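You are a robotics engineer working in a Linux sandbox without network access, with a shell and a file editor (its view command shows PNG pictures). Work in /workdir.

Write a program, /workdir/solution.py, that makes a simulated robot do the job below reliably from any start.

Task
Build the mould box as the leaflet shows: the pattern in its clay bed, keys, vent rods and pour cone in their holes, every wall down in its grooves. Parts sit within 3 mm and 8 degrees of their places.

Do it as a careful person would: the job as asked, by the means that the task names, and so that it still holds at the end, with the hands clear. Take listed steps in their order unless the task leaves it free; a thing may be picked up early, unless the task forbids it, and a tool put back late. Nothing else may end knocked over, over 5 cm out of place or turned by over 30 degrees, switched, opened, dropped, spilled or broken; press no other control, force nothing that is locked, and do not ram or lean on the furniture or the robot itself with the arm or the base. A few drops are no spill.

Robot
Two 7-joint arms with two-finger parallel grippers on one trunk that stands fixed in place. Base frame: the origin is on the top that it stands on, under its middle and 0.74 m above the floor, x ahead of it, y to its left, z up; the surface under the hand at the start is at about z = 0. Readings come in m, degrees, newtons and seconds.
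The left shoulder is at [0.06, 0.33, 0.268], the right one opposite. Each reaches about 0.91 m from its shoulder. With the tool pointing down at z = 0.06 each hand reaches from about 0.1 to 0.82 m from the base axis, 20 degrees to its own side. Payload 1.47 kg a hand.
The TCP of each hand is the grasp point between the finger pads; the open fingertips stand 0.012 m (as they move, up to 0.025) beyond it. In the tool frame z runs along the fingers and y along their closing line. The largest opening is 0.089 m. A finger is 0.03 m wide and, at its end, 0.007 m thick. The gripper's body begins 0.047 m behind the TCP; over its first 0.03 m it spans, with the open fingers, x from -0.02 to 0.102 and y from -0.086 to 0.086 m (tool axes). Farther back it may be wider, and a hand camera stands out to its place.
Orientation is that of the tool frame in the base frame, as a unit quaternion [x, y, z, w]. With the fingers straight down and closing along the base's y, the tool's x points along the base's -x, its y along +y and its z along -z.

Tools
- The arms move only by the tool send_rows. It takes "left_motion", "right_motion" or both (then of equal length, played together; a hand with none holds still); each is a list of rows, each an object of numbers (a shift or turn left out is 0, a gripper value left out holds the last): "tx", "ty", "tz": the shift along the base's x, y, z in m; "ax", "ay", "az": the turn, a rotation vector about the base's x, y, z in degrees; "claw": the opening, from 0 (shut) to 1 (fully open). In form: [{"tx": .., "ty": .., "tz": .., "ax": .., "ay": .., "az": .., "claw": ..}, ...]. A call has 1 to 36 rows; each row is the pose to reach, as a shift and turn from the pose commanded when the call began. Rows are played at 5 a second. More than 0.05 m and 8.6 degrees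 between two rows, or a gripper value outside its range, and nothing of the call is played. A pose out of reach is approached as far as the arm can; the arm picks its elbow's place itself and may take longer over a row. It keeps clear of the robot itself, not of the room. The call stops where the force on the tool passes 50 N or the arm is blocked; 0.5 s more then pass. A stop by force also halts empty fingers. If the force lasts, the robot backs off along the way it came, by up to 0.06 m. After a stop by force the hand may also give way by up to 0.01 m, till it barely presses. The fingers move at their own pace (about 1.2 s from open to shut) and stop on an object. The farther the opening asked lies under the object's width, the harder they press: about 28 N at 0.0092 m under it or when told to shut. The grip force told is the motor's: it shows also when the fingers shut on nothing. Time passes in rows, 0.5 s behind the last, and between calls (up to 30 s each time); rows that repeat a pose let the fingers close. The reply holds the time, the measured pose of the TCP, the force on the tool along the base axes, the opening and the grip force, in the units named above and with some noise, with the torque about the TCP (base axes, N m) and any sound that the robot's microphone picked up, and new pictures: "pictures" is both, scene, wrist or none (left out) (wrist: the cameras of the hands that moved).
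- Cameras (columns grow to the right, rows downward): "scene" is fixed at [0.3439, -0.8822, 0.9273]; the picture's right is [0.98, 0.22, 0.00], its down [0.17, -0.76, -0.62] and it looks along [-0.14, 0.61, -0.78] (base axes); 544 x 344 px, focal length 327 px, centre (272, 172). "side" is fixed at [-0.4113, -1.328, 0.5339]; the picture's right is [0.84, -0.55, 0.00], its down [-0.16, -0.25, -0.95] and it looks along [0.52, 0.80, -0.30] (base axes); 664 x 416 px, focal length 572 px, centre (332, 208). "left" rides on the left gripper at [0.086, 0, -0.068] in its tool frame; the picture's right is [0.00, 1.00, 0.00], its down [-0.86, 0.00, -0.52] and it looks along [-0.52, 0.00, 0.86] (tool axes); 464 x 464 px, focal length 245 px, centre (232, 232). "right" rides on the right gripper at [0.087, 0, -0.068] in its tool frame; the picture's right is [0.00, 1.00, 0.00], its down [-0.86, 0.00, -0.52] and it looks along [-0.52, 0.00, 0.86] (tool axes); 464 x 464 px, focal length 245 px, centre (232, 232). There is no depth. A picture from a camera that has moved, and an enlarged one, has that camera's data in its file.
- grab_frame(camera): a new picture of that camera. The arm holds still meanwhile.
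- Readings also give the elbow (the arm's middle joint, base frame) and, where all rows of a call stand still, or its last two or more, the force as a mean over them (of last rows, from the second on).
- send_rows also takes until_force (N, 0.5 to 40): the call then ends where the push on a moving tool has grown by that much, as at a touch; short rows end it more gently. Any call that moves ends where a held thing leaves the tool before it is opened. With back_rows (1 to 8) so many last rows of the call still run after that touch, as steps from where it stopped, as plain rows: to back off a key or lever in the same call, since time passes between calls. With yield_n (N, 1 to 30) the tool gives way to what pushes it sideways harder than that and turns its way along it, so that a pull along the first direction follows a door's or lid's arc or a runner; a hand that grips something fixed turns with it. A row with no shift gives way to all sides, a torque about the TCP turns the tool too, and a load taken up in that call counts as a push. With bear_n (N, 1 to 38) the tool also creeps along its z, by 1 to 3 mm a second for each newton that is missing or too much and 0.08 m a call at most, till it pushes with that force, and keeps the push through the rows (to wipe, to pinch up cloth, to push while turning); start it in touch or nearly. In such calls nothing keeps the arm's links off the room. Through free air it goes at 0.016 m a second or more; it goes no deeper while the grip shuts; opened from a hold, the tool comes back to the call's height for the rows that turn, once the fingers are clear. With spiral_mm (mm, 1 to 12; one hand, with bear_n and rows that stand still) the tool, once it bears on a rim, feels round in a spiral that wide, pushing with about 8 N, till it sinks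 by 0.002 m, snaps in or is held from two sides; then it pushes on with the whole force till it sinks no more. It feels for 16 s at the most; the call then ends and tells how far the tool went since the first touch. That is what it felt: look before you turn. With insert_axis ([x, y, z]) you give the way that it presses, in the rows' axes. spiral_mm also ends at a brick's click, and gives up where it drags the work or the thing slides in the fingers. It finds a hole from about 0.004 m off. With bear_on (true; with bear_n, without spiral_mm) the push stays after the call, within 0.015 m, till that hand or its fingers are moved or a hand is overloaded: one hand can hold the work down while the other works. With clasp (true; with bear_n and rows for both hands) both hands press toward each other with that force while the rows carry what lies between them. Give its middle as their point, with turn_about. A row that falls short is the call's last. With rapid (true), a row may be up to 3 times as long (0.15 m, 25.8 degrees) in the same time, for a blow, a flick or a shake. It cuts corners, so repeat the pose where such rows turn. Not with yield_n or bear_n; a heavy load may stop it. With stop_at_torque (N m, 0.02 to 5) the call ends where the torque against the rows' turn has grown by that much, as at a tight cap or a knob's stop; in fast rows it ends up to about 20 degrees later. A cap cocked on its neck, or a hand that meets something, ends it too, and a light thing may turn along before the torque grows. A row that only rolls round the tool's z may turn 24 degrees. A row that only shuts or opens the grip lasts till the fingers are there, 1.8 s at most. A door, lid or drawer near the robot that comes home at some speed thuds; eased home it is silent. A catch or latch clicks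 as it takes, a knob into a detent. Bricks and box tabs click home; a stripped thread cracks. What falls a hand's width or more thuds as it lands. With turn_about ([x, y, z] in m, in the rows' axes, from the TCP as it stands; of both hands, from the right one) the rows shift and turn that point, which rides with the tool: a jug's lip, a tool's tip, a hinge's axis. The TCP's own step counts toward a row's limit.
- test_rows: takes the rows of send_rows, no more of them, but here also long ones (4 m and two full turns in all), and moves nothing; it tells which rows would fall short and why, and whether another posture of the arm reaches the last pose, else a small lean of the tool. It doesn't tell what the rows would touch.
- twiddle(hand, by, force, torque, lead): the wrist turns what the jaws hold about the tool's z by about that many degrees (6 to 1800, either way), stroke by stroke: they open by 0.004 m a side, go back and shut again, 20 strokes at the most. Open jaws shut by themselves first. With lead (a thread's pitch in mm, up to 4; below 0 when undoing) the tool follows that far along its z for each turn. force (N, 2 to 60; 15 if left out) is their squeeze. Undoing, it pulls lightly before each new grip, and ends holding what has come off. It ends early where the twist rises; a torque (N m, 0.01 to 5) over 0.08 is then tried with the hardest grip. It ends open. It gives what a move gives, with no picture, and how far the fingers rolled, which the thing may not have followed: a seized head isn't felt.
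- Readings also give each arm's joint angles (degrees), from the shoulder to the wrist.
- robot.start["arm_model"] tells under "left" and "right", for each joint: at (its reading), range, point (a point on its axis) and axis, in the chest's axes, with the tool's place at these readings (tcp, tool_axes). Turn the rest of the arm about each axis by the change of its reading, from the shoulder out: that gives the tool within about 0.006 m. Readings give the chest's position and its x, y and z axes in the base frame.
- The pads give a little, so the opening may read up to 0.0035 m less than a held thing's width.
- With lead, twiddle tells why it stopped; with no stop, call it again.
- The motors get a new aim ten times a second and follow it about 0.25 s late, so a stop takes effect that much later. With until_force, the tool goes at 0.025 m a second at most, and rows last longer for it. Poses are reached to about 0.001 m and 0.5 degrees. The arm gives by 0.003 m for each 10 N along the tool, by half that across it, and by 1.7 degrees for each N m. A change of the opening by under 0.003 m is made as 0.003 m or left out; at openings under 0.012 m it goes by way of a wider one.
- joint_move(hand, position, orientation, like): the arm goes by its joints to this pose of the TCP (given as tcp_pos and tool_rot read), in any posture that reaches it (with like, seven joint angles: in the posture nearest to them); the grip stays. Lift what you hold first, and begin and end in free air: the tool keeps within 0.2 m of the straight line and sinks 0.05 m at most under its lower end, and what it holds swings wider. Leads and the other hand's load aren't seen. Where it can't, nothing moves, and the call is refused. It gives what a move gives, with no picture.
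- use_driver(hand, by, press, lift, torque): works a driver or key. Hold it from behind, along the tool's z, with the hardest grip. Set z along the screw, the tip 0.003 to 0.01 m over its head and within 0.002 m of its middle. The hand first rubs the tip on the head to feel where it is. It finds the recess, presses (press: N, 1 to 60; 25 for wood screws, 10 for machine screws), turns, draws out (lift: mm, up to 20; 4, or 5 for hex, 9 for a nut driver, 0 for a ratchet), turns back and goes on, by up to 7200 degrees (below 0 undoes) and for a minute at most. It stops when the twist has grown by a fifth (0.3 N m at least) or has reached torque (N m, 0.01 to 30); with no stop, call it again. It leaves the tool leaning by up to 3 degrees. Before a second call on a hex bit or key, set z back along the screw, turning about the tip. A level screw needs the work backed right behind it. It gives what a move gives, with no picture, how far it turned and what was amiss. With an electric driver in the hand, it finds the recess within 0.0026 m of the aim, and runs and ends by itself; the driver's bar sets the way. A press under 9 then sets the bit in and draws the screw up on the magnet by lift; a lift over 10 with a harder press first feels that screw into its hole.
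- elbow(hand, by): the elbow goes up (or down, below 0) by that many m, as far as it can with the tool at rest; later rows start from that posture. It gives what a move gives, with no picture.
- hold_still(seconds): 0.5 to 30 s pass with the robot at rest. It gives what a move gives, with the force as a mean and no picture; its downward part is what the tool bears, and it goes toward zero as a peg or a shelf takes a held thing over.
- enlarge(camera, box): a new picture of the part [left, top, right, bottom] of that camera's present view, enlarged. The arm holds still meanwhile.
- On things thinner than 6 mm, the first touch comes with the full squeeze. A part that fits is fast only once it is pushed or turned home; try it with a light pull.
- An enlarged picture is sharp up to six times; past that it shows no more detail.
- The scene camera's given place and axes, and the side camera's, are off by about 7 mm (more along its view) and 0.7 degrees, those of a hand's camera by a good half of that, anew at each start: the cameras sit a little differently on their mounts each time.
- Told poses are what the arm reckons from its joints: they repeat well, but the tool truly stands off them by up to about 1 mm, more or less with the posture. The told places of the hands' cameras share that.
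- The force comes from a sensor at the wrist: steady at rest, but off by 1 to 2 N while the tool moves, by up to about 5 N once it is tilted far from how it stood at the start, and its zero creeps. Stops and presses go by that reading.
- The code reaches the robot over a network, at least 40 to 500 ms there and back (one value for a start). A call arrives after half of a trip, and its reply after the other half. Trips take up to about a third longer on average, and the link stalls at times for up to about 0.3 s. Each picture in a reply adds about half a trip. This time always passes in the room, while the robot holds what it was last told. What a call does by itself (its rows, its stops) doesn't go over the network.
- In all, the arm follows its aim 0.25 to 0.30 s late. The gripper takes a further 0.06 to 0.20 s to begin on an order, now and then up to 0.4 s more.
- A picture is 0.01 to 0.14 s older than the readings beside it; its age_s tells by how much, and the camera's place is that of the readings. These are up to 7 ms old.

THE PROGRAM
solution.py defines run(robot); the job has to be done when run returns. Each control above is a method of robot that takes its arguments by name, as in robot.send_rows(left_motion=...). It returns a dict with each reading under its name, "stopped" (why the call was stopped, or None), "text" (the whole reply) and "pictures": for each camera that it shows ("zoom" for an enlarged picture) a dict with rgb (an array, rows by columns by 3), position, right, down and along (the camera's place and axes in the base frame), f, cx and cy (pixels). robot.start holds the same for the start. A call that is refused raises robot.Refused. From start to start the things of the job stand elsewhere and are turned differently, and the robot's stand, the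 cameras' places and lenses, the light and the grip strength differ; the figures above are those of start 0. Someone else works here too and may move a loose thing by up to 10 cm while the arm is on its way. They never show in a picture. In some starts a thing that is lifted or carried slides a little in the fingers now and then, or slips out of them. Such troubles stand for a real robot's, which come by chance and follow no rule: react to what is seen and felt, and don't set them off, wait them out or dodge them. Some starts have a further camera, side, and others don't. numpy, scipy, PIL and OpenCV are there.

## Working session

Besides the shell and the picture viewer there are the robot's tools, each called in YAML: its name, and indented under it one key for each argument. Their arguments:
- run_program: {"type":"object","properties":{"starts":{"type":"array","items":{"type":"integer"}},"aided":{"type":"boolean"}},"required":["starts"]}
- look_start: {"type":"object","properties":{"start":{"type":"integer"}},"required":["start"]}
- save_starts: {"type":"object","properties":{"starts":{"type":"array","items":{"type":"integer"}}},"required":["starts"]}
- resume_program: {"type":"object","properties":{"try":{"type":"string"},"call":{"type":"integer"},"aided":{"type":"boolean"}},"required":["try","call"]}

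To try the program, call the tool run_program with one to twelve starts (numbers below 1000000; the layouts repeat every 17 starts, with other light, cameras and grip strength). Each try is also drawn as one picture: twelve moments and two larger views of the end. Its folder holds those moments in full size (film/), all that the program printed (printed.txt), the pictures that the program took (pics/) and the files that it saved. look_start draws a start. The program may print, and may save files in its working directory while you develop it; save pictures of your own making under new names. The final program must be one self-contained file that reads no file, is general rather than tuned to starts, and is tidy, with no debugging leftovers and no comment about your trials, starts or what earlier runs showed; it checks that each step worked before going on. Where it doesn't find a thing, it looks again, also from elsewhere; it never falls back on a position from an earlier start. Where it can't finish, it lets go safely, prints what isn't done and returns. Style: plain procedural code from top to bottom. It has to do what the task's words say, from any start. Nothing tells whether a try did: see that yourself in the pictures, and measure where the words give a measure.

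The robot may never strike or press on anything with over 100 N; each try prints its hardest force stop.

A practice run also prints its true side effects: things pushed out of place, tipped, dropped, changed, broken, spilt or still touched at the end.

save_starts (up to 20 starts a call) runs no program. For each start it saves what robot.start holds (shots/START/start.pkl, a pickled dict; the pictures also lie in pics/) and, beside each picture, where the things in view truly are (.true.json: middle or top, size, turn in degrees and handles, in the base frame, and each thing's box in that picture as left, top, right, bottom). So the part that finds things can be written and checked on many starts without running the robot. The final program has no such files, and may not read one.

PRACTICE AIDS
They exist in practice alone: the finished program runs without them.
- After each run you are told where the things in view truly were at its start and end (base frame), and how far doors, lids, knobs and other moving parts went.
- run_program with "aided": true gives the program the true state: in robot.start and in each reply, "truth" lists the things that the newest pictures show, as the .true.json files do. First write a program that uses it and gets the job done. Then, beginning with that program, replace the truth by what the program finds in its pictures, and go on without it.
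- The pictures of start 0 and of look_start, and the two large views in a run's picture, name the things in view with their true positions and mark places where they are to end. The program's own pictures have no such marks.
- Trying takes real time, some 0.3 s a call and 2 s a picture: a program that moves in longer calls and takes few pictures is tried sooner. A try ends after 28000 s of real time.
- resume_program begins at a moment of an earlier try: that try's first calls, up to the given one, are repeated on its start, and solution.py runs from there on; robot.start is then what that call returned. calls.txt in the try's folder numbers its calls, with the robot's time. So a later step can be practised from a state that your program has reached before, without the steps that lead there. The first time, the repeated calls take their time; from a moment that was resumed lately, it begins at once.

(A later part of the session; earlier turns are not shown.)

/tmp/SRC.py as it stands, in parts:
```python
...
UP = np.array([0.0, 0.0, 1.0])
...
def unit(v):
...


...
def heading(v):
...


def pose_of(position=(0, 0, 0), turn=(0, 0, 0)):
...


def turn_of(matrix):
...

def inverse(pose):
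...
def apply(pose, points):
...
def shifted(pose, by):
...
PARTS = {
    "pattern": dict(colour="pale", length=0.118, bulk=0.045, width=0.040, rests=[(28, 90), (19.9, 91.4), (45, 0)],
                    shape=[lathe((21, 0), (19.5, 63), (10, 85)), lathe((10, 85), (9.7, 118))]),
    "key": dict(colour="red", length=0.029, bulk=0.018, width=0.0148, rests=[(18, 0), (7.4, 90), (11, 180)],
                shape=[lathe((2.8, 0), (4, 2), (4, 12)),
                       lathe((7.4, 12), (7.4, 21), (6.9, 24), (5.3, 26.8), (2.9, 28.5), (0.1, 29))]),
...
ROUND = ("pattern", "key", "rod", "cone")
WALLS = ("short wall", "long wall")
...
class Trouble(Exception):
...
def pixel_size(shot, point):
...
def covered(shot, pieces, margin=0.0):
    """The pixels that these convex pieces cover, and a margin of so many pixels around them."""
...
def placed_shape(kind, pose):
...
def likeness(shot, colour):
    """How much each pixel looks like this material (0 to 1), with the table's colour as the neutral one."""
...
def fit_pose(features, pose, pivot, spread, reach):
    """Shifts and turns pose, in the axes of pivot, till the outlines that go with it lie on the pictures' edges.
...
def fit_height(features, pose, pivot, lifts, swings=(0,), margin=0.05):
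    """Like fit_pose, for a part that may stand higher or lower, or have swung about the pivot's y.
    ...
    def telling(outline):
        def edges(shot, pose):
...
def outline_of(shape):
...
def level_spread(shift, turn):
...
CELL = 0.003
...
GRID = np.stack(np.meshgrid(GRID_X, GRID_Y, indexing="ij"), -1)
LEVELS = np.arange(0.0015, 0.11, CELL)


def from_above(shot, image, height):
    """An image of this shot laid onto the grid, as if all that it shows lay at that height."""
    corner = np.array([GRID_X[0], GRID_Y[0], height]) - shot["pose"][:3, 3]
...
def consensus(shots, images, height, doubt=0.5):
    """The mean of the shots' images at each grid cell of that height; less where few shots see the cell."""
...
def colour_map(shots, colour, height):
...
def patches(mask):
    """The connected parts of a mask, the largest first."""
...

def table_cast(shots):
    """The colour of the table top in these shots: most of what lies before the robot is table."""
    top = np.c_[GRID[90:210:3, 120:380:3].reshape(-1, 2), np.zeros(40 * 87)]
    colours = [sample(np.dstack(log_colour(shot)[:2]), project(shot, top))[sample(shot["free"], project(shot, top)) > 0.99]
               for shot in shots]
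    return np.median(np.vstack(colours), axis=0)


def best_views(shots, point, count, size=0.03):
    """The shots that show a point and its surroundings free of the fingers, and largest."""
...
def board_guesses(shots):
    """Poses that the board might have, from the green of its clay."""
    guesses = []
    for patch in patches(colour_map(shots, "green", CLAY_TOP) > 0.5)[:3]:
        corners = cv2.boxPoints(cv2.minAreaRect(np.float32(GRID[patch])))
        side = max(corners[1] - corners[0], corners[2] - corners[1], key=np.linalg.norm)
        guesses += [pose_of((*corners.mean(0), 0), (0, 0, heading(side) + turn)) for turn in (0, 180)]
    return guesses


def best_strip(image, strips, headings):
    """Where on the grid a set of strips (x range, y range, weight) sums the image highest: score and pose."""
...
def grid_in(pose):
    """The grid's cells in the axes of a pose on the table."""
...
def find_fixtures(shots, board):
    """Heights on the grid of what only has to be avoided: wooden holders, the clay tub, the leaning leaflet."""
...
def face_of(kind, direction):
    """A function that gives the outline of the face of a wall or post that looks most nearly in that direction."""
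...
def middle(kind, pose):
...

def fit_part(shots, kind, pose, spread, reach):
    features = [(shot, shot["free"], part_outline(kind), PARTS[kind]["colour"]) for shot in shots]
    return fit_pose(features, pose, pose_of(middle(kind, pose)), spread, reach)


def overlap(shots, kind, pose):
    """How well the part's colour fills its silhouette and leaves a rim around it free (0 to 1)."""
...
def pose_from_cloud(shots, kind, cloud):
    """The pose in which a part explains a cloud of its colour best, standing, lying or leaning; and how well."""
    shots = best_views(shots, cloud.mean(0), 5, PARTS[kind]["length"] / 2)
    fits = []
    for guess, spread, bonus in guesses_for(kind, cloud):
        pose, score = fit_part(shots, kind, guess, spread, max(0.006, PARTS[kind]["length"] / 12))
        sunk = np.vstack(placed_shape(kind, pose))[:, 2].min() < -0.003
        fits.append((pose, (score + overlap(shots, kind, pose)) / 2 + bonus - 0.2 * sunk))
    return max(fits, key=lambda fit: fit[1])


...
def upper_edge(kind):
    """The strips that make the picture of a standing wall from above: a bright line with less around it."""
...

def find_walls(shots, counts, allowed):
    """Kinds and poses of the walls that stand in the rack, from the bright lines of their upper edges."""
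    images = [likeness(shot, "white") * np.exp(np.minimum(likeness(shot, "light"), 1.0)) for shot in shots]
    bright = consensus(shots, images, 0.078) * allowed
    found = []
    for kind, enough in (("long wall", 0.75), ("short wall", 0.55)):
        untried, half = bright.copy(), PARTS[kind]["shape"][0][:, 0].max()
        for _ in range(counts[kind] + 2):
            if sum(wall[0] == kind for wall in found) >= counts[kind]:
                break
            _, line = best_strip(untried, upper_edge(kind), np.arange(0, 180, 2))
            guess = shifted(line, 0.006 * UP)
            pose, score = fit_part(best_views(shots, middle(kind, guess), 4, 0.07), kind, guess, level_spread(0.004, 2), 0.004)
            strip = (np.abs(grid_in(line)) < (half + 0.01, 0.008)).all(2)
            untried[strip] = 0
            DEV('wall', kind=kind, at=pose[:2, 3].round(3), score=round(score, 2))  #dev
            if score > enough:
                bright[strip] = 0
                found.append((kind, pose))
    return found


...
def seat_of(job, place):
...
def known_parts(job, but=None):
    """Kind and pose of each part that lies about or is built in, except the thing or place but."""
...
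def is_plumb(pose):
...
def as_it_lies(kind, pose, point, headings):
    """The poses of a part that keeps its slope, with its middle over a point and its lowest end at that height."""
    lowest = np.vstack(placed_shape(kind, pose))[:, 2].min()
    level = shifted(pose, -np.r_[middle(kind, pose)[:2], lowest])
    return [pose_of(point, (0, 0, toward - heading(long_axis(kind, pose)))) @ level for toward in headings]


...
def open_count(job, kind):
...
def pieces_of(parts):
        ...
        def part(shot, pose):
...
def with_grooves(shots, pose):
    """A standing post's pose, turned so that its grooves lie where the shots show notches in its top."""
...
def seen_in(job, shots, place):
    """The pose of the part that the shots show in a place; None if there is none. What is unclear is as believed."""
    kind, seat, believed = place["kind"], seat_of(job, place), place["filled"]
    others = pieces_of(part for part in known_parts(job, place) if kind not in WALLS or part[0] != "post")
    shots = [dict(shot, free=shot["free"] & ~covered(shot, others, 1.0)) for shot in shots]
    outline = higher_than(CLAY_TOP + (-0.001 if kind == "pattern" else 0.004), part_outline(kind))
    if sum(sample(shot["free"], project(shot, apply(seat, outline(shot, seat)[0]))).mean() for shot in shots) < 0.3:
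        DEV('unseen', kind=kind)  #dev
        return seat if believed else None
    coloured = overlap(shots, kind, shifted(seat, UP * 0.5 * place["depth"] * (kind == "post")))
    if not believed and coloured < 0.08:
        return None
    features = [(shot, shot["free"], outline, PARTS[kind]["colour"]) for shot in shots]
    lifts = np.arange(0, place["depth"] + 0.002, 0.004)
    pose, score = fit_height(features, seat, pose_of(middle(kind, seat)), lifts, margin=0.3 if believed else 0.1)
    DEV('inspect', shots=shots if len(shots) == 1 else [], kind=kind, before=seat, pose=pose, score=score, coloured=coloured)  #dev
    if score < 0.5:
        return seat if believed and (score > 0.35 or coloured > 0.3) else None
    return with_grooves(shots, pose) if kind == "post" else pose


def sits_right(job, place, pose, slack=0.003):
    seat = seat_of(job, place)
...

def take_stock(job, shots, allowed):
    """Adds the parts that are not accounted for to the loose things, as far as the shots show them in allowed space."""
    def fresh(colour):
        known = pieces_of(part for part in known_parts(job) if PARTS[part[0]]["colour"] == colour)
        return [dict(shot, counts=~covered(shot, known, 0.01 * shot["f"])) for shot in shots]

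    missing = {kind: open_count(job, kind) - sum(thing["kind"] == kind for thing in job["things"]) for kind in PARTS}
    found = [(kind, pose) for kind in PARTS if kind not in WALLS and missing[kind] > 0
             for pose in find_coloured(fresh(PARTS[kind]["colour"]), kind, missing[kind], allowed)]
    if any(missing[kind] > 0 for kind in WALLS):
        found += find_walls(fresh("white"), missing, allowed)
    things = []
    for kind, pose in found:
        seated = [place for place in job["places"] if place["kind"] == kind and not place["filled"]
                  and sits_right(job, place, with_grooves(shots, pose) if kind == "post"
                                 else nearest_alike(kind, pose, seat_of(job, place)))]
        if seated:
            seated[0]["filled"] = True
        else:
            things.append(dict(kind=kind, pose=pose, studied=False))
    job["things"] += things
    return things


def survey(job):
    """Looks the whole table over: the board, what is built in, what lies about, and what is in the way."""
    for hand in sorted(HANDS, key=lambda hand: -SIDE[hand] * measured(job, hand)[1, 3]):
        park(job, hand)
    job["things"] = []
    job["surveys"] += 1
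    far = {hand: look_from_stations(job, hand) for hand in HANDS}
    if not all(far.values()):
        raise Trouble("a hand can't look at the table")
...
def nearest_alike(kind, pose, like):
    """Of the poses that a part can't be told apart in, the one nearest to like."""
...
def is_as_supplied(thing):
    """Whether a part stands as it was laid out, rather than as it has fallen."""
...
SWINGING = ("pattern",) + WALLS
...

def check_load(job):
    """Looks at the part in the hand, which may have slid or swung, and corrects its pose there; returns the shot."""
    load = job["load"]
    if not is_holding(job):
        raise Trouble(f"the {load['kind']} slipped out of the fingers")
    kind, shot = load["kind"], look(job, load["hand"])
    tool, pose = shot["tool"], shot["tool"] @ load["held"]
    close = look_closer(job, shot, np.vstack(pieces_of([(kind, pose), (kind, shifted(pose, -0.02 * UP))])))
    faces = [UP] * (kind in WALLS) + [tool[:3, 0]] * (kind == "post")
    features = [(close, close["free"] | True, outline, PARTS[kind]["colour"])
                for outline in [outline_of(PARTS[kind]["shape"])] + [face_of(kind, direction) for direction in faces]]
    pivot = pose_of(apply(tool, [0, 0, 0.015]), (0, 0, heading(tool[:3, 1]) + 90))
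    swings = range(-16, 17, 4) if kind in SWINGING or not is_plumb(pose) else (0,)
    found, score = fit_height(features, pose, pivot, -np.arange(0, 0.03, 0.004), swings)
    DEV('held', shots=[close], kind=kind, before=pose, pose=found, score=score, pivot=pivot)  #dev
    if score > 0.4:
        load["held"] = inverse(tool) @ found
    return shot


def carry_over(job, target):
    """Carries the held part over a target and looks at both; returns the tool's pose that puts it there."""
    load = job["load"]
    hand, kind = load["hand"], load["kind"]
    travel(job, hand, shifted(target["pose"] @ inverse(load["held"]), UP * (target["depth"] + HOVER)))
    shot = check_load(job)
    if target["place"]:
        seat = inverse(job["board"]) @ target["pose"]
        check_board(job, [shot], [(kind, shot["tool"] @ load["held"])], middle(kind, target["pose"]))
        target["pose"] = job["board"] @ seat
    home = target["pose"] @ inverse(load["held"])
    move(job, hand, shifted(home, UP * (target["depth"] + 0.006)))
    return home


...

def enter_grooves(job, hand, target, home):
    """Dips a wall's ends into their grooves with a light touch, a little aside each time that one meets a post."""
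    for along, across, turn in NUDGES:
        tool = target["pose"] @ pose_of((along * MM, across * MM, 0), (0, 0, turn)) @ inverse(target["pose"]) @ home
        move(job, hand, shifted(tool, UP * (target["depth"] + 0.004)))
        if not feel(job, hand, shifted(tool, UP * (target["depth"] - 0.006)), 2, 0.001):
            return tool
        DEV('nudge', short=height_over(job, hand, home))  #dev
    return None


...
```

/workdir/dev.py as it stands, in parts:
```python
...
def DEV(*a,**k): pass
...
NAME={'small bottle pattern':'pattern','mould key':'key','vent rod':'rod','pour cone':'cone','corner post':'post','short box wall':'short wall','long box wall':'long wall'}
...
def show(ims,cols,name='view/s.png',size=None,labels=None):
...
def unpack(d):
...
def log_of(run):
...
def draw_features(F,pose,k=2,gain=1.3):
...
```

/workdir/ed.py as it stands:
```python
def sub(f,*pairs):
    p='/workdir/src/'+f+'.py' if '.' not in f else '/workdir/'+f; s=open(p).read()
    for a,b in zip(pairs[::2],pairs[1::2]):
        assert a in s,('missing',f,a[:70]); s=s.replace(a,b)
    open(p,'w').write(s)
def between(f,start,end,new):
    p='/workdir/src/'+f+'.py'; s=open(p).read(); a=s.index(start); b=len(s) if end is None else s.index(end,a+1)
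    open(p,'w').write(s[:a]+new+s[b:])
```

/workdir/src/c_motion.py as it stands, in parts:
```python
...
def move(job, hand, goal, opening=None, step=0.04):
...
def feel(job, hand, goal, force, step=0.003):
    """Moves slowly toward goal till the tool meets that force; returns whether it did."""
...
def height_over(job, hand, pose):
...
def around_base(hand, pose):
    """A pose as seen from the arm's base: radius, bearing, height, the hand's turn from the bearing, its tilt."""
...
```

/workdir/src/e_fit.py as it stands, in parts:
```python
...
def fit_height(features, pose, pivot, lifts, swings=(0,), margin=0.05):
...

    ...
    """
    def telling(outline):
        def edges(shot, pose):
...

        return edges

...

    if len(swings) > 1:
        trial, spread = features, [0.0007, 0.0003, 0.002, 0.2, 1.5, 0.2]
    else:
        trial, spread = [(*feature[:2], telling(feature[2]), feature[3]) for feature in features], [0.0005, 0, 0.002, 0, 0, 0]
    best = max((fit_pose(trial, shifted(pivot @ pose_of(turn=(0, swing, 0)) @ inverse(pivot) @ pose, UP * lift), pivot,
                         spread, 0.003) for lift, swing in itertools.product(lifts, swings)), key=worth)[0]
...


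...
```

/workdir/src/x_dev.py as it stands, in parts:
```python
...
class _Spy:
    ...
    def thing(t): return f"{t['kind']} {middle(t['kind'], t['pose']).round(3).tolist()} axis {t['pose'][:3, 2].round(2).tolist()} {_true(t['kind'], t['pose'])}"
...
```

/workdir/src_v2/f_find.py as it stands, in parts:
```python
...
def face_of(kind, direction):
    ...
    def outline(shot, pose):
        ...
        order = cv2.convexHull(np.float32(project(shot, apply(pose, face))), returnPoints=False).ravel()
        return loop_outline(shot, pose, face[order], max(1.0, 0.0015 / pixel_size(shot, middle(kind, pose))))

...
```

```bash
cd /workdir && sed -n 160,172p runs/017_start49/dev.txt | cut -c1-250; cat t11.py; cat > t15.py <<'E'
from dev import *
L=log_of('017_start50')
l=[l for l in L if l['tag']=='held' and l['n']==448][0]
s=unpack(l['shots'][0]); kind=l['kind']; tool=s['tool']
F=[(s,s['free']|True,o,'white') for o in (outline_of(PARTS[kind]['shape']),face_of(kind,UP))]
show([s['rgb']*1.3,draw_features(F,l['pose'],k=1)],2,size=464)
print([t for t in l['truth'] if 'short' in t['name']])
E
python3 t15.py
```

```text
[347 t494] held [0.1, 0.4, -0.7] [-0.0, -0.3, 0.1] q 0.85 true-est [123.2, 18.8, -108.8] tilt 0
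[347 t494] board [0.0, -1.0, 0.0] [0.0, 0.0, -0.0] q 0.98
[351 t507] put long wall short -0.7 [0.8, -0.6, -0.7] [-0.1, -0.0, -0.2] [0.0, -0.2, 0.2] 
[354 t510] inspect long wall [0.2, 0.1, 0.2] [-0.0, 0.1, -0.1] q 0.84 true-est [122.8, 19.5, -0.2] tilt 0
[363 t521] board [-0.0, 0.1, 0.0] [0.0, 0.0, -0.1] q 0.82
[363 t521] inspect key [0.1, 0.2, 0.3] [-0.0, 0.0, 0.0] q 0.67 true-est [0.2, -0.6, 0.2] tilt 0
[363 t521] notches {'values': [1.16, 0.92, 0.05, 0.04]}
[363 t521] notches {'values': [1.25, 0.94, 0.04, 0.04]}
[363 t521] notches {'values': [0.08, 0.44, 0.12, 0.09]}
[363 t521] proud {'kind': 'post'}
[363 t521] notches {'values': [1.08, 1.17, 0.1, 1.64]}
[363 t521] final {}
[363 t521] trouble {'text': 'check: a post does not sit right'}
from dev import *
import dev
from multiprocessing import Pool
np.set_printoptions(linewidth=200,suppress=True,precision=1)
def one(run):
    L=log_of(run); out=[run]
    for l in L:
        if l['tag']=='held' and (l['kind'] in WALLS or l['kind']=='pattern'):
            close=unpack(l['shots'][0]); kind=l['kind']; tool=close['tool']
            outlines = [outline_of(PARTS[kind]["shape"])] + [face_of(kind, UP)] * (kind in WALLS) 
            features = [(close, close["free"] | True, outline, PARTS[kind]["colour"]) for outline in outlines]
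            t=time.time()
            pose,score=fit_height(features,l['before'],l['pivot'],-np.arange(0,0.03,0.005),(-8,-4,0,4,8))
            m=inverse(l['pivot'])@pose@inverse(l['before'])@l['pivot']
            c=compare(kind,pose,l['truth']); c0=compare(kind,l['pose'],l['truth'])
            out.append(f"{l['n']} {kind[:3]} {(m[:3,3]*1000).round(1).tolist()} {turn_of(m)[1]:.1f} q{score:.2f}/{l['score']:.2f} e{np.abs(c[0]).max():.1f}/{np.abs(c0[0]).max():.1f} {time.time()-t:.0f}s;")
    return ' '.join(out)
if __name__=='__main__':
    cv2.setNumThreads(1)
    for o in Pool(2).map(one,[f'015_start{s}' for s in (35,38,40,41,42,43)]): print(o)
[{'name': 'short box wall', 'centre': [0.468, -0.028, 0.167], 'size': [0.111, 0.006, 0.072], 'yaw': -99.0, 'tilt': 3, 'foot_top_z': [0.128, 0.206]}, {'name': 'short box wall', 'centre': [0.271, 0.005, 0.06], 'size': [0.111, 0.006, 0.072], 'yaw': -100.0, 'tilt': 0, 'foot_top_z': [0.024, 0.096]}]
```

View /workdir/view/s.png

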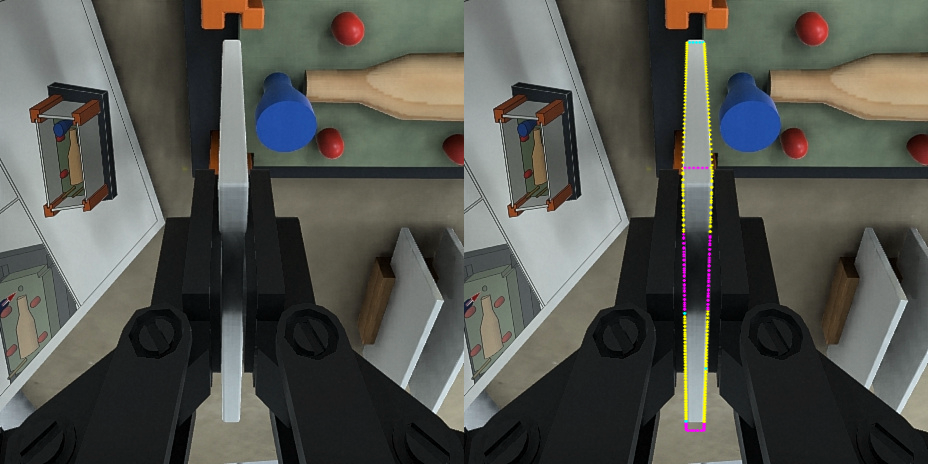

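```bash
cd /workdir && cat > t16.py <<'E'
from dev import *
import dev
from multiprocessing import Pool
np.set_printoptions(linewidth=200,suppress=True,precision=1)
def one(run):
    L=log_of(run); out=[]
    for l in L:
        if l['tag']=='held' and (l['kind'] in WALLS or l['kind']=='pattern'):
            close=unpack(l['shots'][0]); kind=l['kind']; tool=close['tool']
            ts=[t for t in l['truth'] if NAME.get(t['name'])==kind and np.linalg.norm(t['centre']-middle(kind,l['before']))<0.04]
            if not ts: continue
            t0=time.time()
            pose,score=dev.fit_load(close,kind,l['before'],l['pivot'])
            m=inverse(l['pivot'])@pose@inverse(l['before'])@l['pivot']
            e=(ts[0]['centre']-middle(kind,pose))@l['pivot'][:3,:3]*1000
            tilt=np.degrees(np.arccos(np.clip(pose[2,2],-1,1)))
            out.append((run,l['n'],kind,(m[:3,3]*1000).round(1).tolist(),round(turn_of(m)[1],1),round(score,2),e.round(1).tolist(),round(tilt,1),ts[0]['tilt'],round(time.time()-t0,1)))
    return out
if __name__=='__main__':
    cv2.setNumThreads(1)
    runs=sorted(glob.glob('runs/015_*')+glob.glob('runs/017_*')+[r for a in sys.argv[1:] for r in glob.glob(f'runs/{a}_*')])
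    R=[r for o in Pool(2).map(one,runs) for r in o]
    for r in R:
        if abs(r[7]-r[8])>1 or np.abs(r[6]).max()>1.5 or abs(r[4])>1.4 or r[5]<.6: print(*r)
    for k in ('pattern',)+WALLS:
        E=np.array([r[6]+[r[7]-r[8]] for r in R if r[2]==k]); print(k,len(E),'mean',E.mean(0),'std',E.std(0),'t',np.mean([r[9] for r in R if r[2]==k]))
E
python3 - <<'E'
from ed import *
sub('h_job','''    faces = [UP] * (kind in WALLS) + [tool[:3, 0]] * (kind == "post")
    features = [(close, close["free"] | True, outline, PARTS[kind]["colour"])
                for outline in [outline_of(PARTS[kind]["shape"])] + [face_of(kind, direction) for direction in faces]]
    pivot = pose_of(apply(tool, [0, 0, 0.015]), (0, 0, heading(tool[:3, 1]) + 90))
    swings = range(-16, 17, 4) if kind in SWINGING or not is_plumb(pose) else (0,)
    found, score = fit_height(features, pose, pivot, -np.arange(0, 0.03, 0.004), swings)
''','''    pivot = pose_of(apply(tool, [0, 0, 0.015]), (0, 0, heading(tool[:3, 1]) + 90))
    found, score = fit_load(close, kind, pose, pivot)
''','''def check_load(job):''','''def fit_load(shot, kind, pose, pivot):
    """The pose of a held part that may have slid down or swung about the pivot between the pads; and how well it fits."""
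    faces = [UP] * (kind in WALLS) + [shot["tool"][:3, 0]] * (kind == "post")
    features = [(shot, shot["free"] | True, outline, PARTS[kind]["colour"])
                for outline in [outline_of(PARTS[kind]["shape"])] + [face_of(kind, direction) for direction in faces]]
    swings = range(-16, 17, 4) if kind in SWINGING or not is_plumb(pose) else (0,)
    return fit_height(features, pose, pivot, -np.arange(0, 0.03, 0.004), swings)


def check_load(job):''')
E
time python3 t16.py
```

```text
runs/015_start35 403 long wall [0.1, -0.0, 0.6] -0.2 0.75 [2.2, 1.0, -2.7] 0.1 3 2.9
runs/015_start35 409 long wall [0.8, -0.1, -4.8] -15.6 0.86 [-0.3, 0.1, 0.2] 15.7 15 2.8
runs/015_start35 415 long wall [1.2, -0.1, -5.9] -18.3 0.87 [0.1, 0.2, 0.8] 18.4 18 2.7
runs/015_start35 421 long wall [-0.5, 0.1, 4.9] -17.5 0.8 [-1.7, 0.0, 3.9] 17.4 20 2.8
runs/015_start36 534 short wall [0.3, 0.0, -2.0] -0.1 0.56 [0.6, 0.2, 2.3] 0.2 0 2.8
runs/015_start38 172 pattern [-0.8, -0.0, -0.3] -10.0 0.67 [0.1, -0.5, -0.2] 99.9 100 1.7
runs/015_start38 299 pattern [-0.0, -0.1, 1.2] -10.6 0.64 [0.3, 0.7, 0.4] 100.5 100 1.5
runs/015_start40 79 pattern [-0.3, -0.1, 0.2] -0.0 0.53 [-0.6, 0.4, 0.5] 90.1 90 1.7
runs/015_start41 367 long wall [0.2, -0.4, -2.6] 17.2 0.51 [1.1, 1.3, 7.1] 17.4 25 3.0
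runs/015_start41 373 long wall [0.1, -0.5, 1.1] 17.7 0.48 [1.5, 1.1, 3.1] 17.7 25 2.9
runs/015_start41 379 long wall [-1.2, 0.2, -1.5] 14.3 0.56 [1.6, 0.0, 6.5] 14.6 25 2.8
runs/015_start42 154 pattern [2.9, -0.0, -0.7] -2.0 0.67 [0.8, -0.3, -0.2] 91.8 92 1.6
runs/015_start42 257 pattern [-0.3, -0.4, -2.2] 8.6 0.76 [0.9, 0.7, -0.6] 98.4 99 1.5
runs/015_start42 263 pattern [-0.9, -0.3, -3.7] 10.5 0.83 [0.9, 0.4, 0.1] 100.5 101 1.5
runs/015_start43 311 short wall [-0.1, 0.1, -0.5] 0.0 0.82 [0.2, 0.4, 1.6] 0.2 0 2.8
runs/015_start44 599 short wall [-0.3, -0.2, -0.8] 0.3 0.75 [-0.9, 1.5, -0.7] 0.6 3 2.9
runs/017_start47 334 short wall [-0.1, 0.2, -1.4] -0.1 0.81 [1.8, 1.2, 0.9] 0.1 0 2.9
runs/017_start47 354 short wall [-0.1, 0.0, -1.7] 0.0 0.8 [1.9, 0.2, 1.5] 0.7 0 2.8
runs/017_start49 90 pattern [0.1, -0.4, 0.3] -0.1 0.55 [0.4, 0.0, -0.5] 90.1 90 1.5
runs/017_start50 448 short wall [0.1, -0.0, -2.3] -0.1 0.72 [0.4, -0.6, 0.4] 0.2 3 2.9
pattern 21 mean [ 0.4  0.3 -0.  -0.1] std [0.5 0.6 0.4 0.3] t 1.5666666666666669
short wall 30 mean [0.4 0.2 0.7 0.1] std [0.8 0.5 0.6 0.7] t 2.8300000000000005
long wall 23 mean [ 0.6  0.2  1.  -1.1] std [0.8 0.5 2.2 3. ] t 2.98695652173913
real	1m34.245s
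user	2m57.377s
sys	0m0.406s
```

```bash
cd /workdir && python3 - <<'E'
from ed import *
sub('h_job','''    faces = [UP] * (kind in WALLS) + [shot["tool"][:3, 0]] * (kind == "post")
''','''    faces = [UP] * (kind in WALLS) + [shot["tool"][:3, 0]] * (kind not in ROUND)
''')
sub('f_find','max(1.0, 0.0015 / pixel_size(shot, middle(kind, pose)))','max(1.0, 0.001 / pixel_size(shot, middle(kind, pose)))')
sub('e_fit','''    if len(swings) > 1:
        trial, spread = features, [0.0007, 0.0003, 0.002, 0.2, 1.5, 0.2]
    else:
        trial, spread = [(*feature[:2], telling(feature[2]), feature[3]) for feature in features], [0.0005, 0, 0.002, 0, 0, 0]
''','''    trial = [(shot, usable, telling(outline), colour) for shot, usable, outline, colour in features]
    spread = [0.0005, 0, 0.002, 0, 1.5 * (len(swings) > 1), 0]
''')
E
time python3 t16.py
```

```text
runs/015_start35 403 long wall [-0.3, -0.1, -2.1] -3.5 0.83 [1.2, 1.0, 1.5] 3.4 3 1.8
runs/015_start35 409 long wall [0.5, -0.1, -5.2] -15.5 0.87 [0.1, 0.0, 0.6] 15.6 15 1.9
runs/015_start35 415 long wall [-0.1, 0.0, -1.0] -15.9 0.72 [2.5, -0.0, -5.0] 15.9 18 1.7
runs/015_start35 421 long wall [-0.7, -0.4, -26.7] -3.6 0.36 [7.9, 0.7, 30.8] 3.6 20 1.7
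runs/015_start36 534 short wall [-0.6, -0.5, -10.8] 12.6 0.44 [6.5, 0.5, 10.4] 12.8 0 0.4
runs/015_start37 421 long wall [0.4, -0.1, 0.8] -0.1 0.69 [0.5, 1.1, -1.6] 0.2 0 0.1
runs/015_start38 172 pattern [-0.7, 0.0, -0.2] -10.2 0.66 [-0.0, -0.6, -0.3] 100.1 100 1.0
runs/015_start38 299 pattern [-0.1, -0.2, 1.3] -10.0 0.64 [0.4, 0.8, 0.3] 99.9 100 1.1
runs/015_start40 79 pattern [-0.3, -0.2, 0.1] -0.0 0.53 [-0.6, 0.4, 0.6] 90.1 90 1.1
runs/015_start41 367 long wall [-1.7, -0.2, -21.5] -9.3 0.26 [-7.2, 1.2, 26.4] 9.0 25 0.8
runs/015_start41 373 long wall [-1.5, -0.4, -21.5] -9.5 0.23 [-7.3, 1.1, 26.0] 9.4 25 0.8
runs/015_start41 379 long wall [-0.4, -0.1, 0.0] 0.2 0.27 [-4.6, 0.2, 5.6] 0.9 25 0.9
runs/015_start42 154 pattern [2.9, -0.0, -0.8] -1.9 0.67 [0.8, -0.3, -0.2] 91.8 92 1.1
runs/015_start42 257 pattern [-0.2, -0.4, -2.4] 9.2 0.7 [0.9, 0.7, -0.3] 98.9 99 1.2
runs/015_start42 263 pattern [-0.6, 0.0, -1.2] 6.2 0.66 [0.7, -0.0, -3.3] 96.2 101 1.4
runs/015_start44 599 short wall [0.1, -0.1, 1.5] -5.5 0.42 [-3.4, 1.5, -5.8] 5.2 3 0.7
runs/017_start47 334 short wall [-0.4, 0.2, -1.5] -0.2 0.84 [1.9, 1.2, 1.0] 0.2 0 1.9
runs/017_start47 354 short wall [-0.1, 0.0, -1.3] -0.2 0.87 [1.8, 0.2, 1.3] 0.5 0 2.5
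runs/017_start47 372 long wall [0.8, -0.1, -6.1] 3.2 0.63 [1.8, -0.2, 5.8] 3.6 0 1.2
runs/017_start49 90 pattern [0.1, -0.4, 0.2] -0.1 0.56 [0.4, 0.1, -0.4] 90.2 90 1.2
runs/017_start50 448 short wall [-1.1, -0.0, -0.6] -3.7 0.85 [0.1, -0.6, 0.2] 3.7 3 3.0
pattern 21 mean [ 0.4  0.3 -0.2 -0.2] std [0.5 0.6 0.8 1. ] t 1.1333333333333337
short wall 30 mean [0.6 0.2 0.8 0.8] std [1.5 0.5 2.2 2.3] t 2.1666666666666665
long wall 23 mean [ 0.1  0.3  4.2 -2.9] std [3.  0.5 9.4 7.2] t 1.4173913043478261
real	1m1.833s
user	1m49.125s
sys	0m0.369s
```

```bash
cd /workdir && cat > t15.py <<'E'
from dev import *
ims=[];lab=[]
for run,n in [('015_start36',534),('015_start44',599),('017_start47',372),('015_start37',421),('015_start41',367),('017_start47',334)]:
    l=[l for l in log_of(run) if l['tag']=='held' and l['n']==n][0]
    s=unpack(l['shots'][0]); kind=l['kind']; tool=s['tool']
    F=[(s,s['free']|True,o,'white') for o in (outline_of(PARTS[kind]['shape']),face_of(kind,UP),face_of(kind,tool[:3,0]))]
    ims.append(np.hstack([s['rgb'][:,172:292]*1.3,draw_features(F,l['before'],k=1)[:,172:292]])); lab.append(f"{run[-2:]} {kind} {around_base(s['hand'],tool)[4]:.0f}")
    print(run,(l['pivot'][:3,3]-middle(kind,l['before']))@l['pivot'][:3,:3]*1000,s['f'])
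show(ims,6,labels=lab)
E
python3 t15.py
```

```text
015_start36 [6.90454864e-01 1.39927579e-02 2.29896060e+01] 434.2
015_start44 [-2.58608946e+01  4.37504014e-03  2.21252556e+01] 374.2
017_start47 [1.03867852e+00 8.53722020e-03 2.27921933e+01] 274.8
015_start37 [-5.63988848e-02  1.47112127e-03  2.31020489e+01] 306.6
015_start41 [-0.62544228 -0.07100759 22.22585681] 277.4
017_start47 [-1.95554356e-01  1.23481214e-02  2.22000380e+01] 401.9
```

View /workdir/view/s.png

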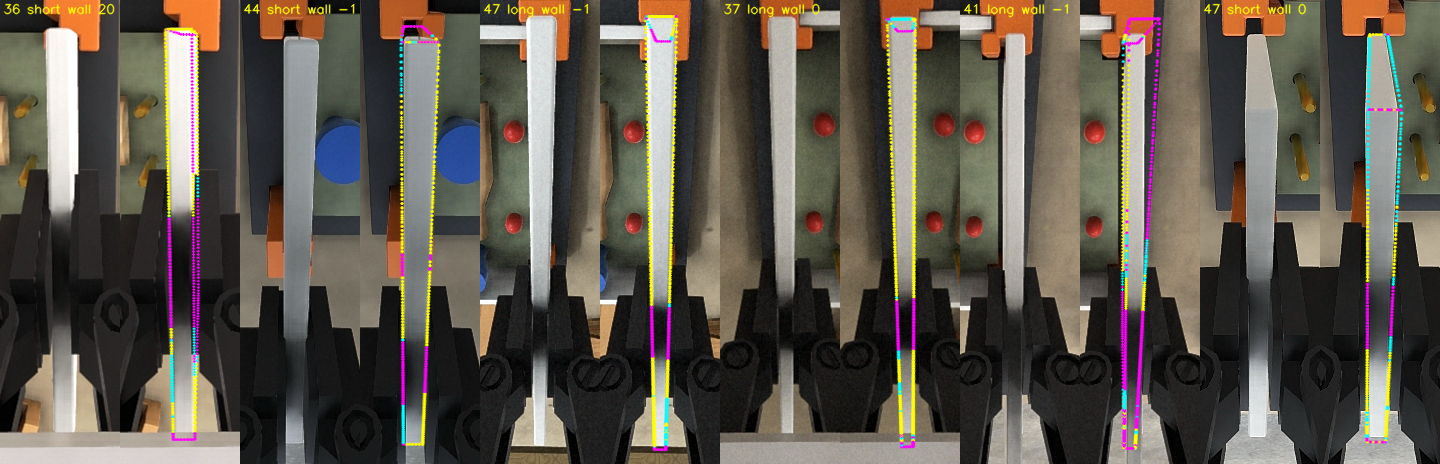

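```bash
cd /workdir && python3 - <<'E'
from ed import *
sub('e_fit','''    trial = [(shot, usable, telling(outline), colour) for shot, usable, outline, colour in features]
    spread = [0.0005, 0, 0.002, 0, 1.5 * (len(swings) > 1), 0]
''','''    if len(swings) > 1:
        trial, spread = features, [0.0007, 0.0003, 0.002, 0.2, 1.5, 0.2]
    else:
        trial = [(shot, usable, telling(outline), colour) for shot, usable, outline, colour in features]
        spread = [0.0005, 0, 0.002, 0, 0, 0]
''')
sub('h_job','''def enter_grooves(job, hand, target, home):
    """Dips a wall's ends into their grooves with a light touch, a little aside each time that one meets a post."""
''','''def level_wall(job, hand, target, home):
    """Presses a wall's foot on the tops of its posts, beside the grooves; returns how high the hand then stands.

    This sets a wall level that has swung in the fingers by less than the camera can tell.
    """
    beside = shifted(home, 0.008 * unit((target["pose"] - job["board"])[:3, 3] * (1, 1, 0)) + UP * target["depth"])
    move(job, hand, shifted(beside, 0.01 * UP))
    met = feel(job, hand, shifted(beside, -0.014 * UP), 18, 0.001)
    height = height_over(job, hand, beside) if met else 0.0
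    DEV('level', met=met, height=height, force=np.array(job["now"][hand + "_ft_force"]))  #dev
    move(job, hand, shifted(beside, UP * (height + 0.004)))
    return height


def enter_grooves(job, hand, target, home):
    """Dips a wall's ends into their grooves with a light touch, a little aside each time that one meets a post."""
    home = shifted(home, UP * level_wall(job, hand, target, home))
''','''move(job, hand, shifted(home, UP * (target["depth"] + 0.006)))''','''move(job, hand, shifted(home, UP * (target["depth"] + 0.01)))''',
'''    return with_grooves(shots, pose) if kind == "post" else pose


def sits''','''    return with_grooves(shots, pose) if kind == "post" and open_count(job, "short wall") == 2 else pose


def sits''')
E
time python3 t16.py; cat > t14.py <<'E'
from dev import *
L=log_of('013_start0')
l=[l for l in L if l['tag']=='stations' and l['n']>413][0]; shots=[unpack(s) for s in l['shots']]
t=[t for t in l['truth'] if 'wall' in t['name'] and t['tilt']>10][0]; print(t)
c=np.array(t['centre']); b=best_views(shots,c,4,0.07)
ims=[s['rgb'] for s in b]+[likeness(s,'white') for s in b]
show(ims,4,size=300)
E
python3 t14.py
```

```text
runs/015_start35 403 long wall [-1.0, -0.1, -0.4] -4.6 0.85 [1.4, 1.0, 0.2] 4.5 3 4.2
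runs/015_start35 409 long wall [0.3, -0.1, -4.5] -15.9 0.87 [0.1, 0.1, -0.0] 16.0 15 4.6
runs/015_start35 415 long wall [0.7, -0.1, -5.6] -18.6 0.89 [0.5, 0.2, 0.5] 18.7 18 4.0
runs/015_start35 421 long wall [-0.1, 0.2, 3.0] -16.6 0.82 [-1.5, 0.0, 5.5] 16.6 20 4.0
runs/015_start36 534 short wall [0.2, 0.1, -2.3] 0.2 0.55 [0.7, 0.1, 2.5] 0.4 0 4.9
runs/015_start38 172 pattern [-0.8, -0.0, -0.3] -10.0 0.67 [0.1, -0.5, -0.2] 99.9 100 1.7
runs/015_start38 299 pattern [-0.0, -0.1, 1.2] -10.6 0.64 [0.3, 0.7, 0.4] 100.5 100 2.1
runs/015_start40 79 pattern [-0.3, -0.1, 0.2] -0.0 0.53 [-0.6, 0.4, 0.5] 90.1 90 1.6
runs/015_start41 361 long wall [0.4, 0.0, -0.9] 0.3 0.67 [0.4, 0.3, 1.9] 0.3 0 4.6
runs/015_start41 367 long wall [0.3, -0.3, -2.9] 17.3 0.55 [1.1, 1.2, 7.4] 17.5 25 5.9
runs/015_start41 373 long wall [0.1, -0.3, 0.5] 17.8 0.52 [1.5, 1.0, 3.7] 17.9 25 5.0
runs/015_start41 379 long wall [-0.0, 0.0, -1.9] 17.6 0.56 [1.6, 0.1, 6.7] 17.9 25 4.3
runs/015_start42 154 pattern [2.9, -0.0, -0.7] -2.0 0.67 [0.8, -0.3, -0.2] 91.8 92 2.2
runs/015_start42 257 pattern [-0.3, -0.4, -2.2] 8.6 0.76 [0.9, 0.7, -0.6] 98.4 99 1.6
runs/015_start42 263 pattern [-0.9, -0.3, -3.7] 10.5 0.83 [0.9, 0.4, 0.1] 100.5 101 1.5
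runs/015_start44 599 short wall [-0.3, -0.2, -1.5] 3.6 0.73 [0.5, 1.5, 1.4] 3.8 3 4.8
runs/017_start47 334 short wall [-0.4, 0.2, -1.5] -0.2 0.84 [2.0, 1.2, 1.0] 0.2 0 4.1
runs/017_start47 354 short wall [-0.1, 0.0, -1.3] -0.2 0.87 [1.8, 0.2, 1.3] 0.5 0 4.5
runs/017_start49 90 pattern [0.1, -0.4, 0.3] -0.1 0.55 [0.4, 0.0, -0.5] 90.1 90 1.5
runs/017_start50 448 short wall [-1.0, -0.0, -0.6] -3.7 0.85 [0.0, -0.6, 0.2] 3.7 3 5.1
pattern 21 mean [ 0.4  0.3 -0.  -0.1] std [0.5 0.6 0.4 0.3] t 1.7619047619047623
short wall 30 mean [0.5 0.2 0.7 0.4] std [0.7 0.5 0.5 0.2] t 4.653333333333333
long wall 23 mean [ 0.6  0.2  1.1 -0.7] std [0.7 0.5 2.3 2.7] t 4.565217391304348
{'name': 'long box wall', 'centre': [0.263, 0.027, 0.018], 'size': [0.187, 0.006, 0.072], 'yaw': -126.0, 'tilt': 116, 'foot_top_z': [0.0, 0.036]}
real	2m24.562s
user	4m4.637s
sys	0m0.420s
```

View /workdir/view/s.png

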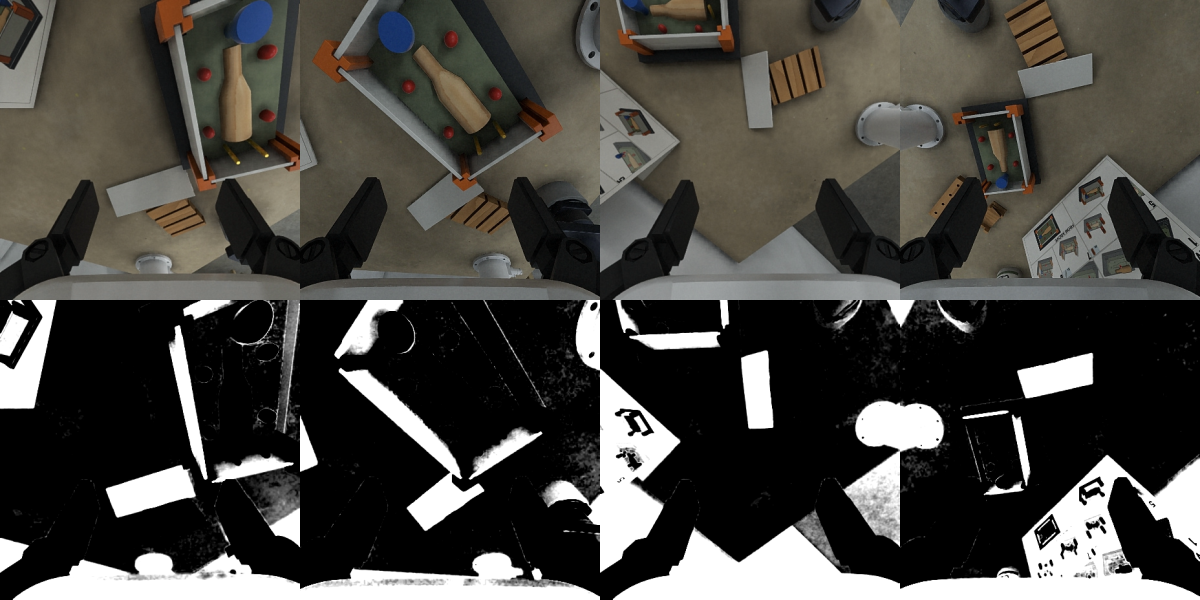

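```bash
cd /workdir && grep -h "\] wall " runs/01[357]_*/dev.txt | sed -E "s/.*'kind': '([a-z]+) wall'.*'score': ([0-9.]+).*/\1 \2/" | sort | uniq -c | awk '{printf "%s:%s(%s) ",$2,$3,$1}'; echo; cat t5.py
```

```text
long:0.0(4) long:0.01(4) long:0.02(4) long:0.03(3) long:0.05(2) long:0.07(1) long:0.09(1) long:0.15(1) long:0.22(1) long:0.86(1) long:0.9(1) long:0.91(1) long:0.93(2) long:0.94(2) long:0.95(4) long:0.96(2) long:0.97(7) long:0.98(19) long:0.99(25) long:1.0(20) short:0.76(1) short:0.78(1) short:0.8(2) short:0.82(1) short:0.83(2) short:0.84(1) short:0.87(3) short:0.88(2) short:0.9(2) short:0.91(2) short:0.92(2) short:0.93(1) short:0.94(2) short:0.95(2) short:0.96(3) short:0.97(8) short:0.98(7) short:0.99(21) short:1.0(16) 
from dev import *
from multiprocessing import Pool
import io,contextlib
import dev
SC=[]
_p=pose_from_cloud
def _q(*a):
    r=_p(*a); SC.append(round(r[1],2)); return r
dev.pose_from_cloud=_q
def one(r):
  out=io.StringIO()
  with contextlib.redirect_stdout(out):
    L=log_of(r); l=[l for l in L if l['tag']=='stations'][int(sys.argv[1])]; shots=[unpack(s) for s in l['shots']]
    if r.startswith('011'):
        M=pickle.load(open('mounts011.pkl','rb'))
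        for s in shots: s['pose']=s['told']@M[int(r[9:]),s['hand']]
    heights=find_fixtures(shots,l['board']); allowed=heights<0.03
    print('==',r)
    for kind in list(PARTS)[:5]:
        n=sum(p[0]==kind for p in PLACES); SC.clear()
        F=find_coloured(shots,kind,n,allowed)
        C=[compare(kind,p,l['truth']) for p in F]
        print(kind,len(F),'/',n,'max',max([np.abs(c[0]).max() for c in C]+[0]),[c for c in C if np.abs(c[0]).max()>2.5 or c[1]>5],SC[-n-2:],end='; ')
    print()
    print([(k[0],compare(k,p,l['truth'])[0]) for k,p in find_walls(shots,{k:2 for k in WALLS},allowed)])
if __name__=='__main__':
    cv2.setNumThreads(1)
    for o in Pool(4).map(one,sys.argv[2:]): print(o,end='')
```

```bash
cd /workdir && python3 - <<'E'
from ed import *
between('f_find','def find_walls(',None,'''def find_standing(shots, kind, count, allowed):
    """Poses of walls that stand in the rack or on the table, from the bright lines of their upper edges."""
    images = [likeness(shot, "white") * np.exp(np.minimum(likeness(shot, "light"), 1.0)) for shot in shots]
    bright, found = consensus(shots, images, 0.076) * allowed, []
    for _ in range(count + 2):
        _, line = best_strip(bright, upper_edge(kind), np.arange(0, 180, 2))
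        views = best_views(shots, middle(kind, line), 4, 0.07)
        pose, score = max((fit_part(views, kind, shifted(line, UP * foot), level_spread(0.004, 2), 0.004)
                           for foot in (RACK_FLOOR, 0.0)), key=lambda fit: fit[1] + 10 * fit[0][2, 3])
        bright[(np.abs(grid_in(line)) < (PARTS[kind]["shape"][0][:, 0].max() + 0.01, 0.008)).all(2)] = 0
        DEV('wall', kind=kind, at=pose[:3, 3].round(3), score=round(score, 2))  #dev
        found += [pose] * (score > 0.7)
        if len(found) == count:
            break
    return found


def find_fallen(shots, kind, count, allowed):
    """The pose of a wall that lies or leans, from the patches of white that have about its size."""
    length, fits = np.ptp(PARTS[kind]["shape"][0][:, 0]), []
    for height in (0.006, 0.03, 0.055, 0.085):
        for patch in patches(ndimage.binary_opening(colour_map(shots, "white", height) * allowed > 0.5, iterations=2)):
            centre, side = long_side(GRID[patch])
            if not 0.5 * length < np.linalg.norm(side) < length + 0.03:
                continue
            views = best_views(shots, np.r_[centre, height], 4, length / 2)
            features = [(shot, shot["free"], outline_of(PARTS[kind]["shape"]), "white") for shot in views]
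            for roll, pitch in LEANINGS:
                pivot = pose_of((*centre, height), (0, 0, heading(side))) @ pose_of(turn=(0, pitch, 0))
                guess = pivot @ pose_of(turn=(90 + roll, 0, 0)) @ pose_of((0, 0, -PARTS[kind]["bulk"]))
                if lowest_point(kind, guess) > -0.012:
                    pose, score = fit_pose(features, guess, pivot, [0.015] * 3 + [15, 10, 10], 0.014)
                    fits.append((pose, (score + overlap(views, kind, pose)) / 2 - (lowest_point(kind, pose) < -0.003)))
    pose, score = max(fits, key=lambda fit: fit[1], default=(None, 0.0))
    DEV('fallen', kind=kind, tried=len(fits), score=round(score, 2))  #dev
    return [pose] * (score > 0.6)
''')
sub('f_find','''LEVELS = np.arange(0.0015, 0.11, CELL)
''','''LEVELS = np.arange(0.0015, 0.11, CELL)
RACK_FLOOR = 0.006
# Slopes of a fallen wall about its long and its short side that a fit starts from (degrees).
LEANINGS = [(0, 0), (30, 0), (-30, 0), (65, 0), (-65, 0), (0, 15), (0, -15), (0, 40), (0, -40)]
''','''        corners = cv2.boxPoints(cv2.minAreaRect(np.float32(GRID[patch])))
        side = max(corners[1] - corners[0], corners[2] - corners[1], key=np.linalg.norm)
        guesses += [pose_of((*corners.mean(0), 0), (0, 0, heading(side) + turn)) for turn in (0, 180)]
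''','''        centre, side = long_side(GRID[patch])
        guesses += [pose_of((*centre, 0), (0, 0, heading(side) + turn)) for turn in (0, 180)]
''','''def table_cast(''','''def long_side(points):
    """The centre of the smallest rectangle around these points, and its longer side as a vector."""
    corners = cv2.boxPoints(cv2.minAreaRect(np.float32(points)))
    return corners.mean(0), max(corners[1] - corners[0], corners[2] - corners[1], key=np.linalg.norm)


def table_cast(''','''        sunk = np.vstack(placed_shape(kind, pose))[:, 2].min() < -0.003
        fits.append((pose, (score + overlap(shots, kind, pose)) / 2 + bonus - 0.2 * sunk))
''','''        sunk = lowest_point(kind, pose) < -0.003
        fits.append((pose, (score + overlap(shots, kind, pose)) / 2 + bonus - 0.2 * sunk))
''','''def fit_part(''','''def lowest_point(kind, pose):
    return np.vstack(placed_shape(kind, pose))[:, 2].min()


def fit_part(''')
sub('g_plan','''    lowest = np.vstack(placed_shape(kind, pose))[:, 2].min()
    level = shifted(pose, -np.r_[middle(kind, pose)[:2], lowest])
''','''    level = shifted(pose, -np.r_[middle(kind, pose)[:2], lowest_point(kind, pose)])
''')
between('h_job','def take_stock(','def survey(','''def take_stock(job, shots, allowed):
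    """Adds the parts that are not accounted for to the loose things, as far as the shots show them in allowed space."""
    searches = [(kind, find_coloured) for kind in PARTS if kind not in WALLS]
    searches += [(kind, find) for find in (find_standing, find_fallen) for kind in WALLS[::-1]]
    before = len(job["things"])
    for kind, find in searches:
        missing = open_count(job, kind) - sum(thing["kind"] == kind for thing in job["things"])
        if missing <= 0:
            continue
        known = pieces_of(part for part in known_parts(job) if PARTS[part[0]]["colour"] == PARTS[kind]["colour"])
        fresh = [dict(shot, counts=~covered(shot, known, 0.01 * shot["f"])) for shot in shots]
        for pose in find(fresh, kind, missing, allowed):
            seated = [place for place in job["places"] if place["kind"] == kind and not place["filled"]
                      and sits_right(job, place, with_grooves(shots, pose) if kind == "post"
                                     else nearest_alike(kind, pose, seat_of(job, place)))]
            if seated:
                seated[0]["filled"] = True
            else:
                job["things"].append(dict(kind=kind, pose=pose, studied=False))
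    return job["things"][before:]


''')
E
cat > t17.py <<'E'
# offline: take_stock on logged surveys; args: run[:index]
from dev import *
import dev,io,contextlib
from multiprocessing import Pool
def DEVP(tag,**k):
    if tag in('wall','fallen'): print(' ',tag[0],k['kind'][0],k['score'],k.get('tried',''),end=';')
dev.DEV=DEVP
def one(a):
  out=io.StringIO()
  with contextlib.redirect_stdout(out):
    r,_,i=a.partition(':'); L=log_of(r); l=[l for l in L if l['tag']=='stations'][int(i or 0)]; shots=[unpack(s) for s in l['shots']]
    job=dict(l['state']); job['things']=[]
    t=time.time(); heights=find_fixtures(shots,l['board'])
    print('==',a,end=' ')
    F=take_stock(job,shots,heights<0.03)
    print('\n  ',len(F),'+',sum(p['filled'] for p in job['places']),'t%.0f'%(time.time()-t),end=' ')
    for f in F:
        ts=[t for t in l['truth'] if NAME.get(t['name'])==f['kind']]; c=middle(f['kind'],f['pose'])
        if not ts: continue
        t=min(ts,key=lambda t:np.linalg.norm(t['centre']-c)); e=(t['centre']-c)*1000; tilt=np.degrees(np.arccos(np.clip(f['pose'][2,2],-1,1)))
        if np.abs(e).max()>3 and not(f['kind']=='long wall' and 33<np.linalg.norm(e)<42) or not is_as_supplied(f): print(f['kind'],e.round(1),round(tilt),t['tilt'],end='; ')
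    print()
  return out.getvalue()
if __name__=='__main__':
    cv2.setNumThreads(1)
    for o in Pool(2).map(one,sys.argv[1:]): print(o,end='')
E
python3 t17.py 013_start0:-1 013_start0:0 017_start46 017_start47 017_start48 017_start49 017_start50 017_start50:1
```

```text
multiprocessing.pool.RemoteTraceback: 
"""
Traceback (most recent call last):
  File "/workdir/t17.py", line 15, in one
    F=take_stock(job,shots,heights<0.03)
  File "/tmp/SRC.py", line 1463, in take_stock
    for pose in find(fresh, kind, missing, allowed):
                ~~~~^^^^^^^^^^^^^^^^^^^^^^^^^^^^^^^
  File "/tmp/SRC.py", line 936, in find_fallen
    return [pose] * (score > 0.6)
           ~~~~~~~^~~~~~~~~~~~~~~
TypeError: can't multiply sequence by non-int of type 'numpy.bool'
"""

The above exception was the direct cause of the following exception:

Traceback (most recent call last):
  File "/workdir/t17.py", line 26, in <module>
    for o in Pool(2).map(one,sys.argv[1:]): print(o,end='')
             ~~~~~~~~~~~^^^^^^^^^^^^^^^^^^
TypeError: can't multiply sequence by non-int of type 'numpy.bool'
```

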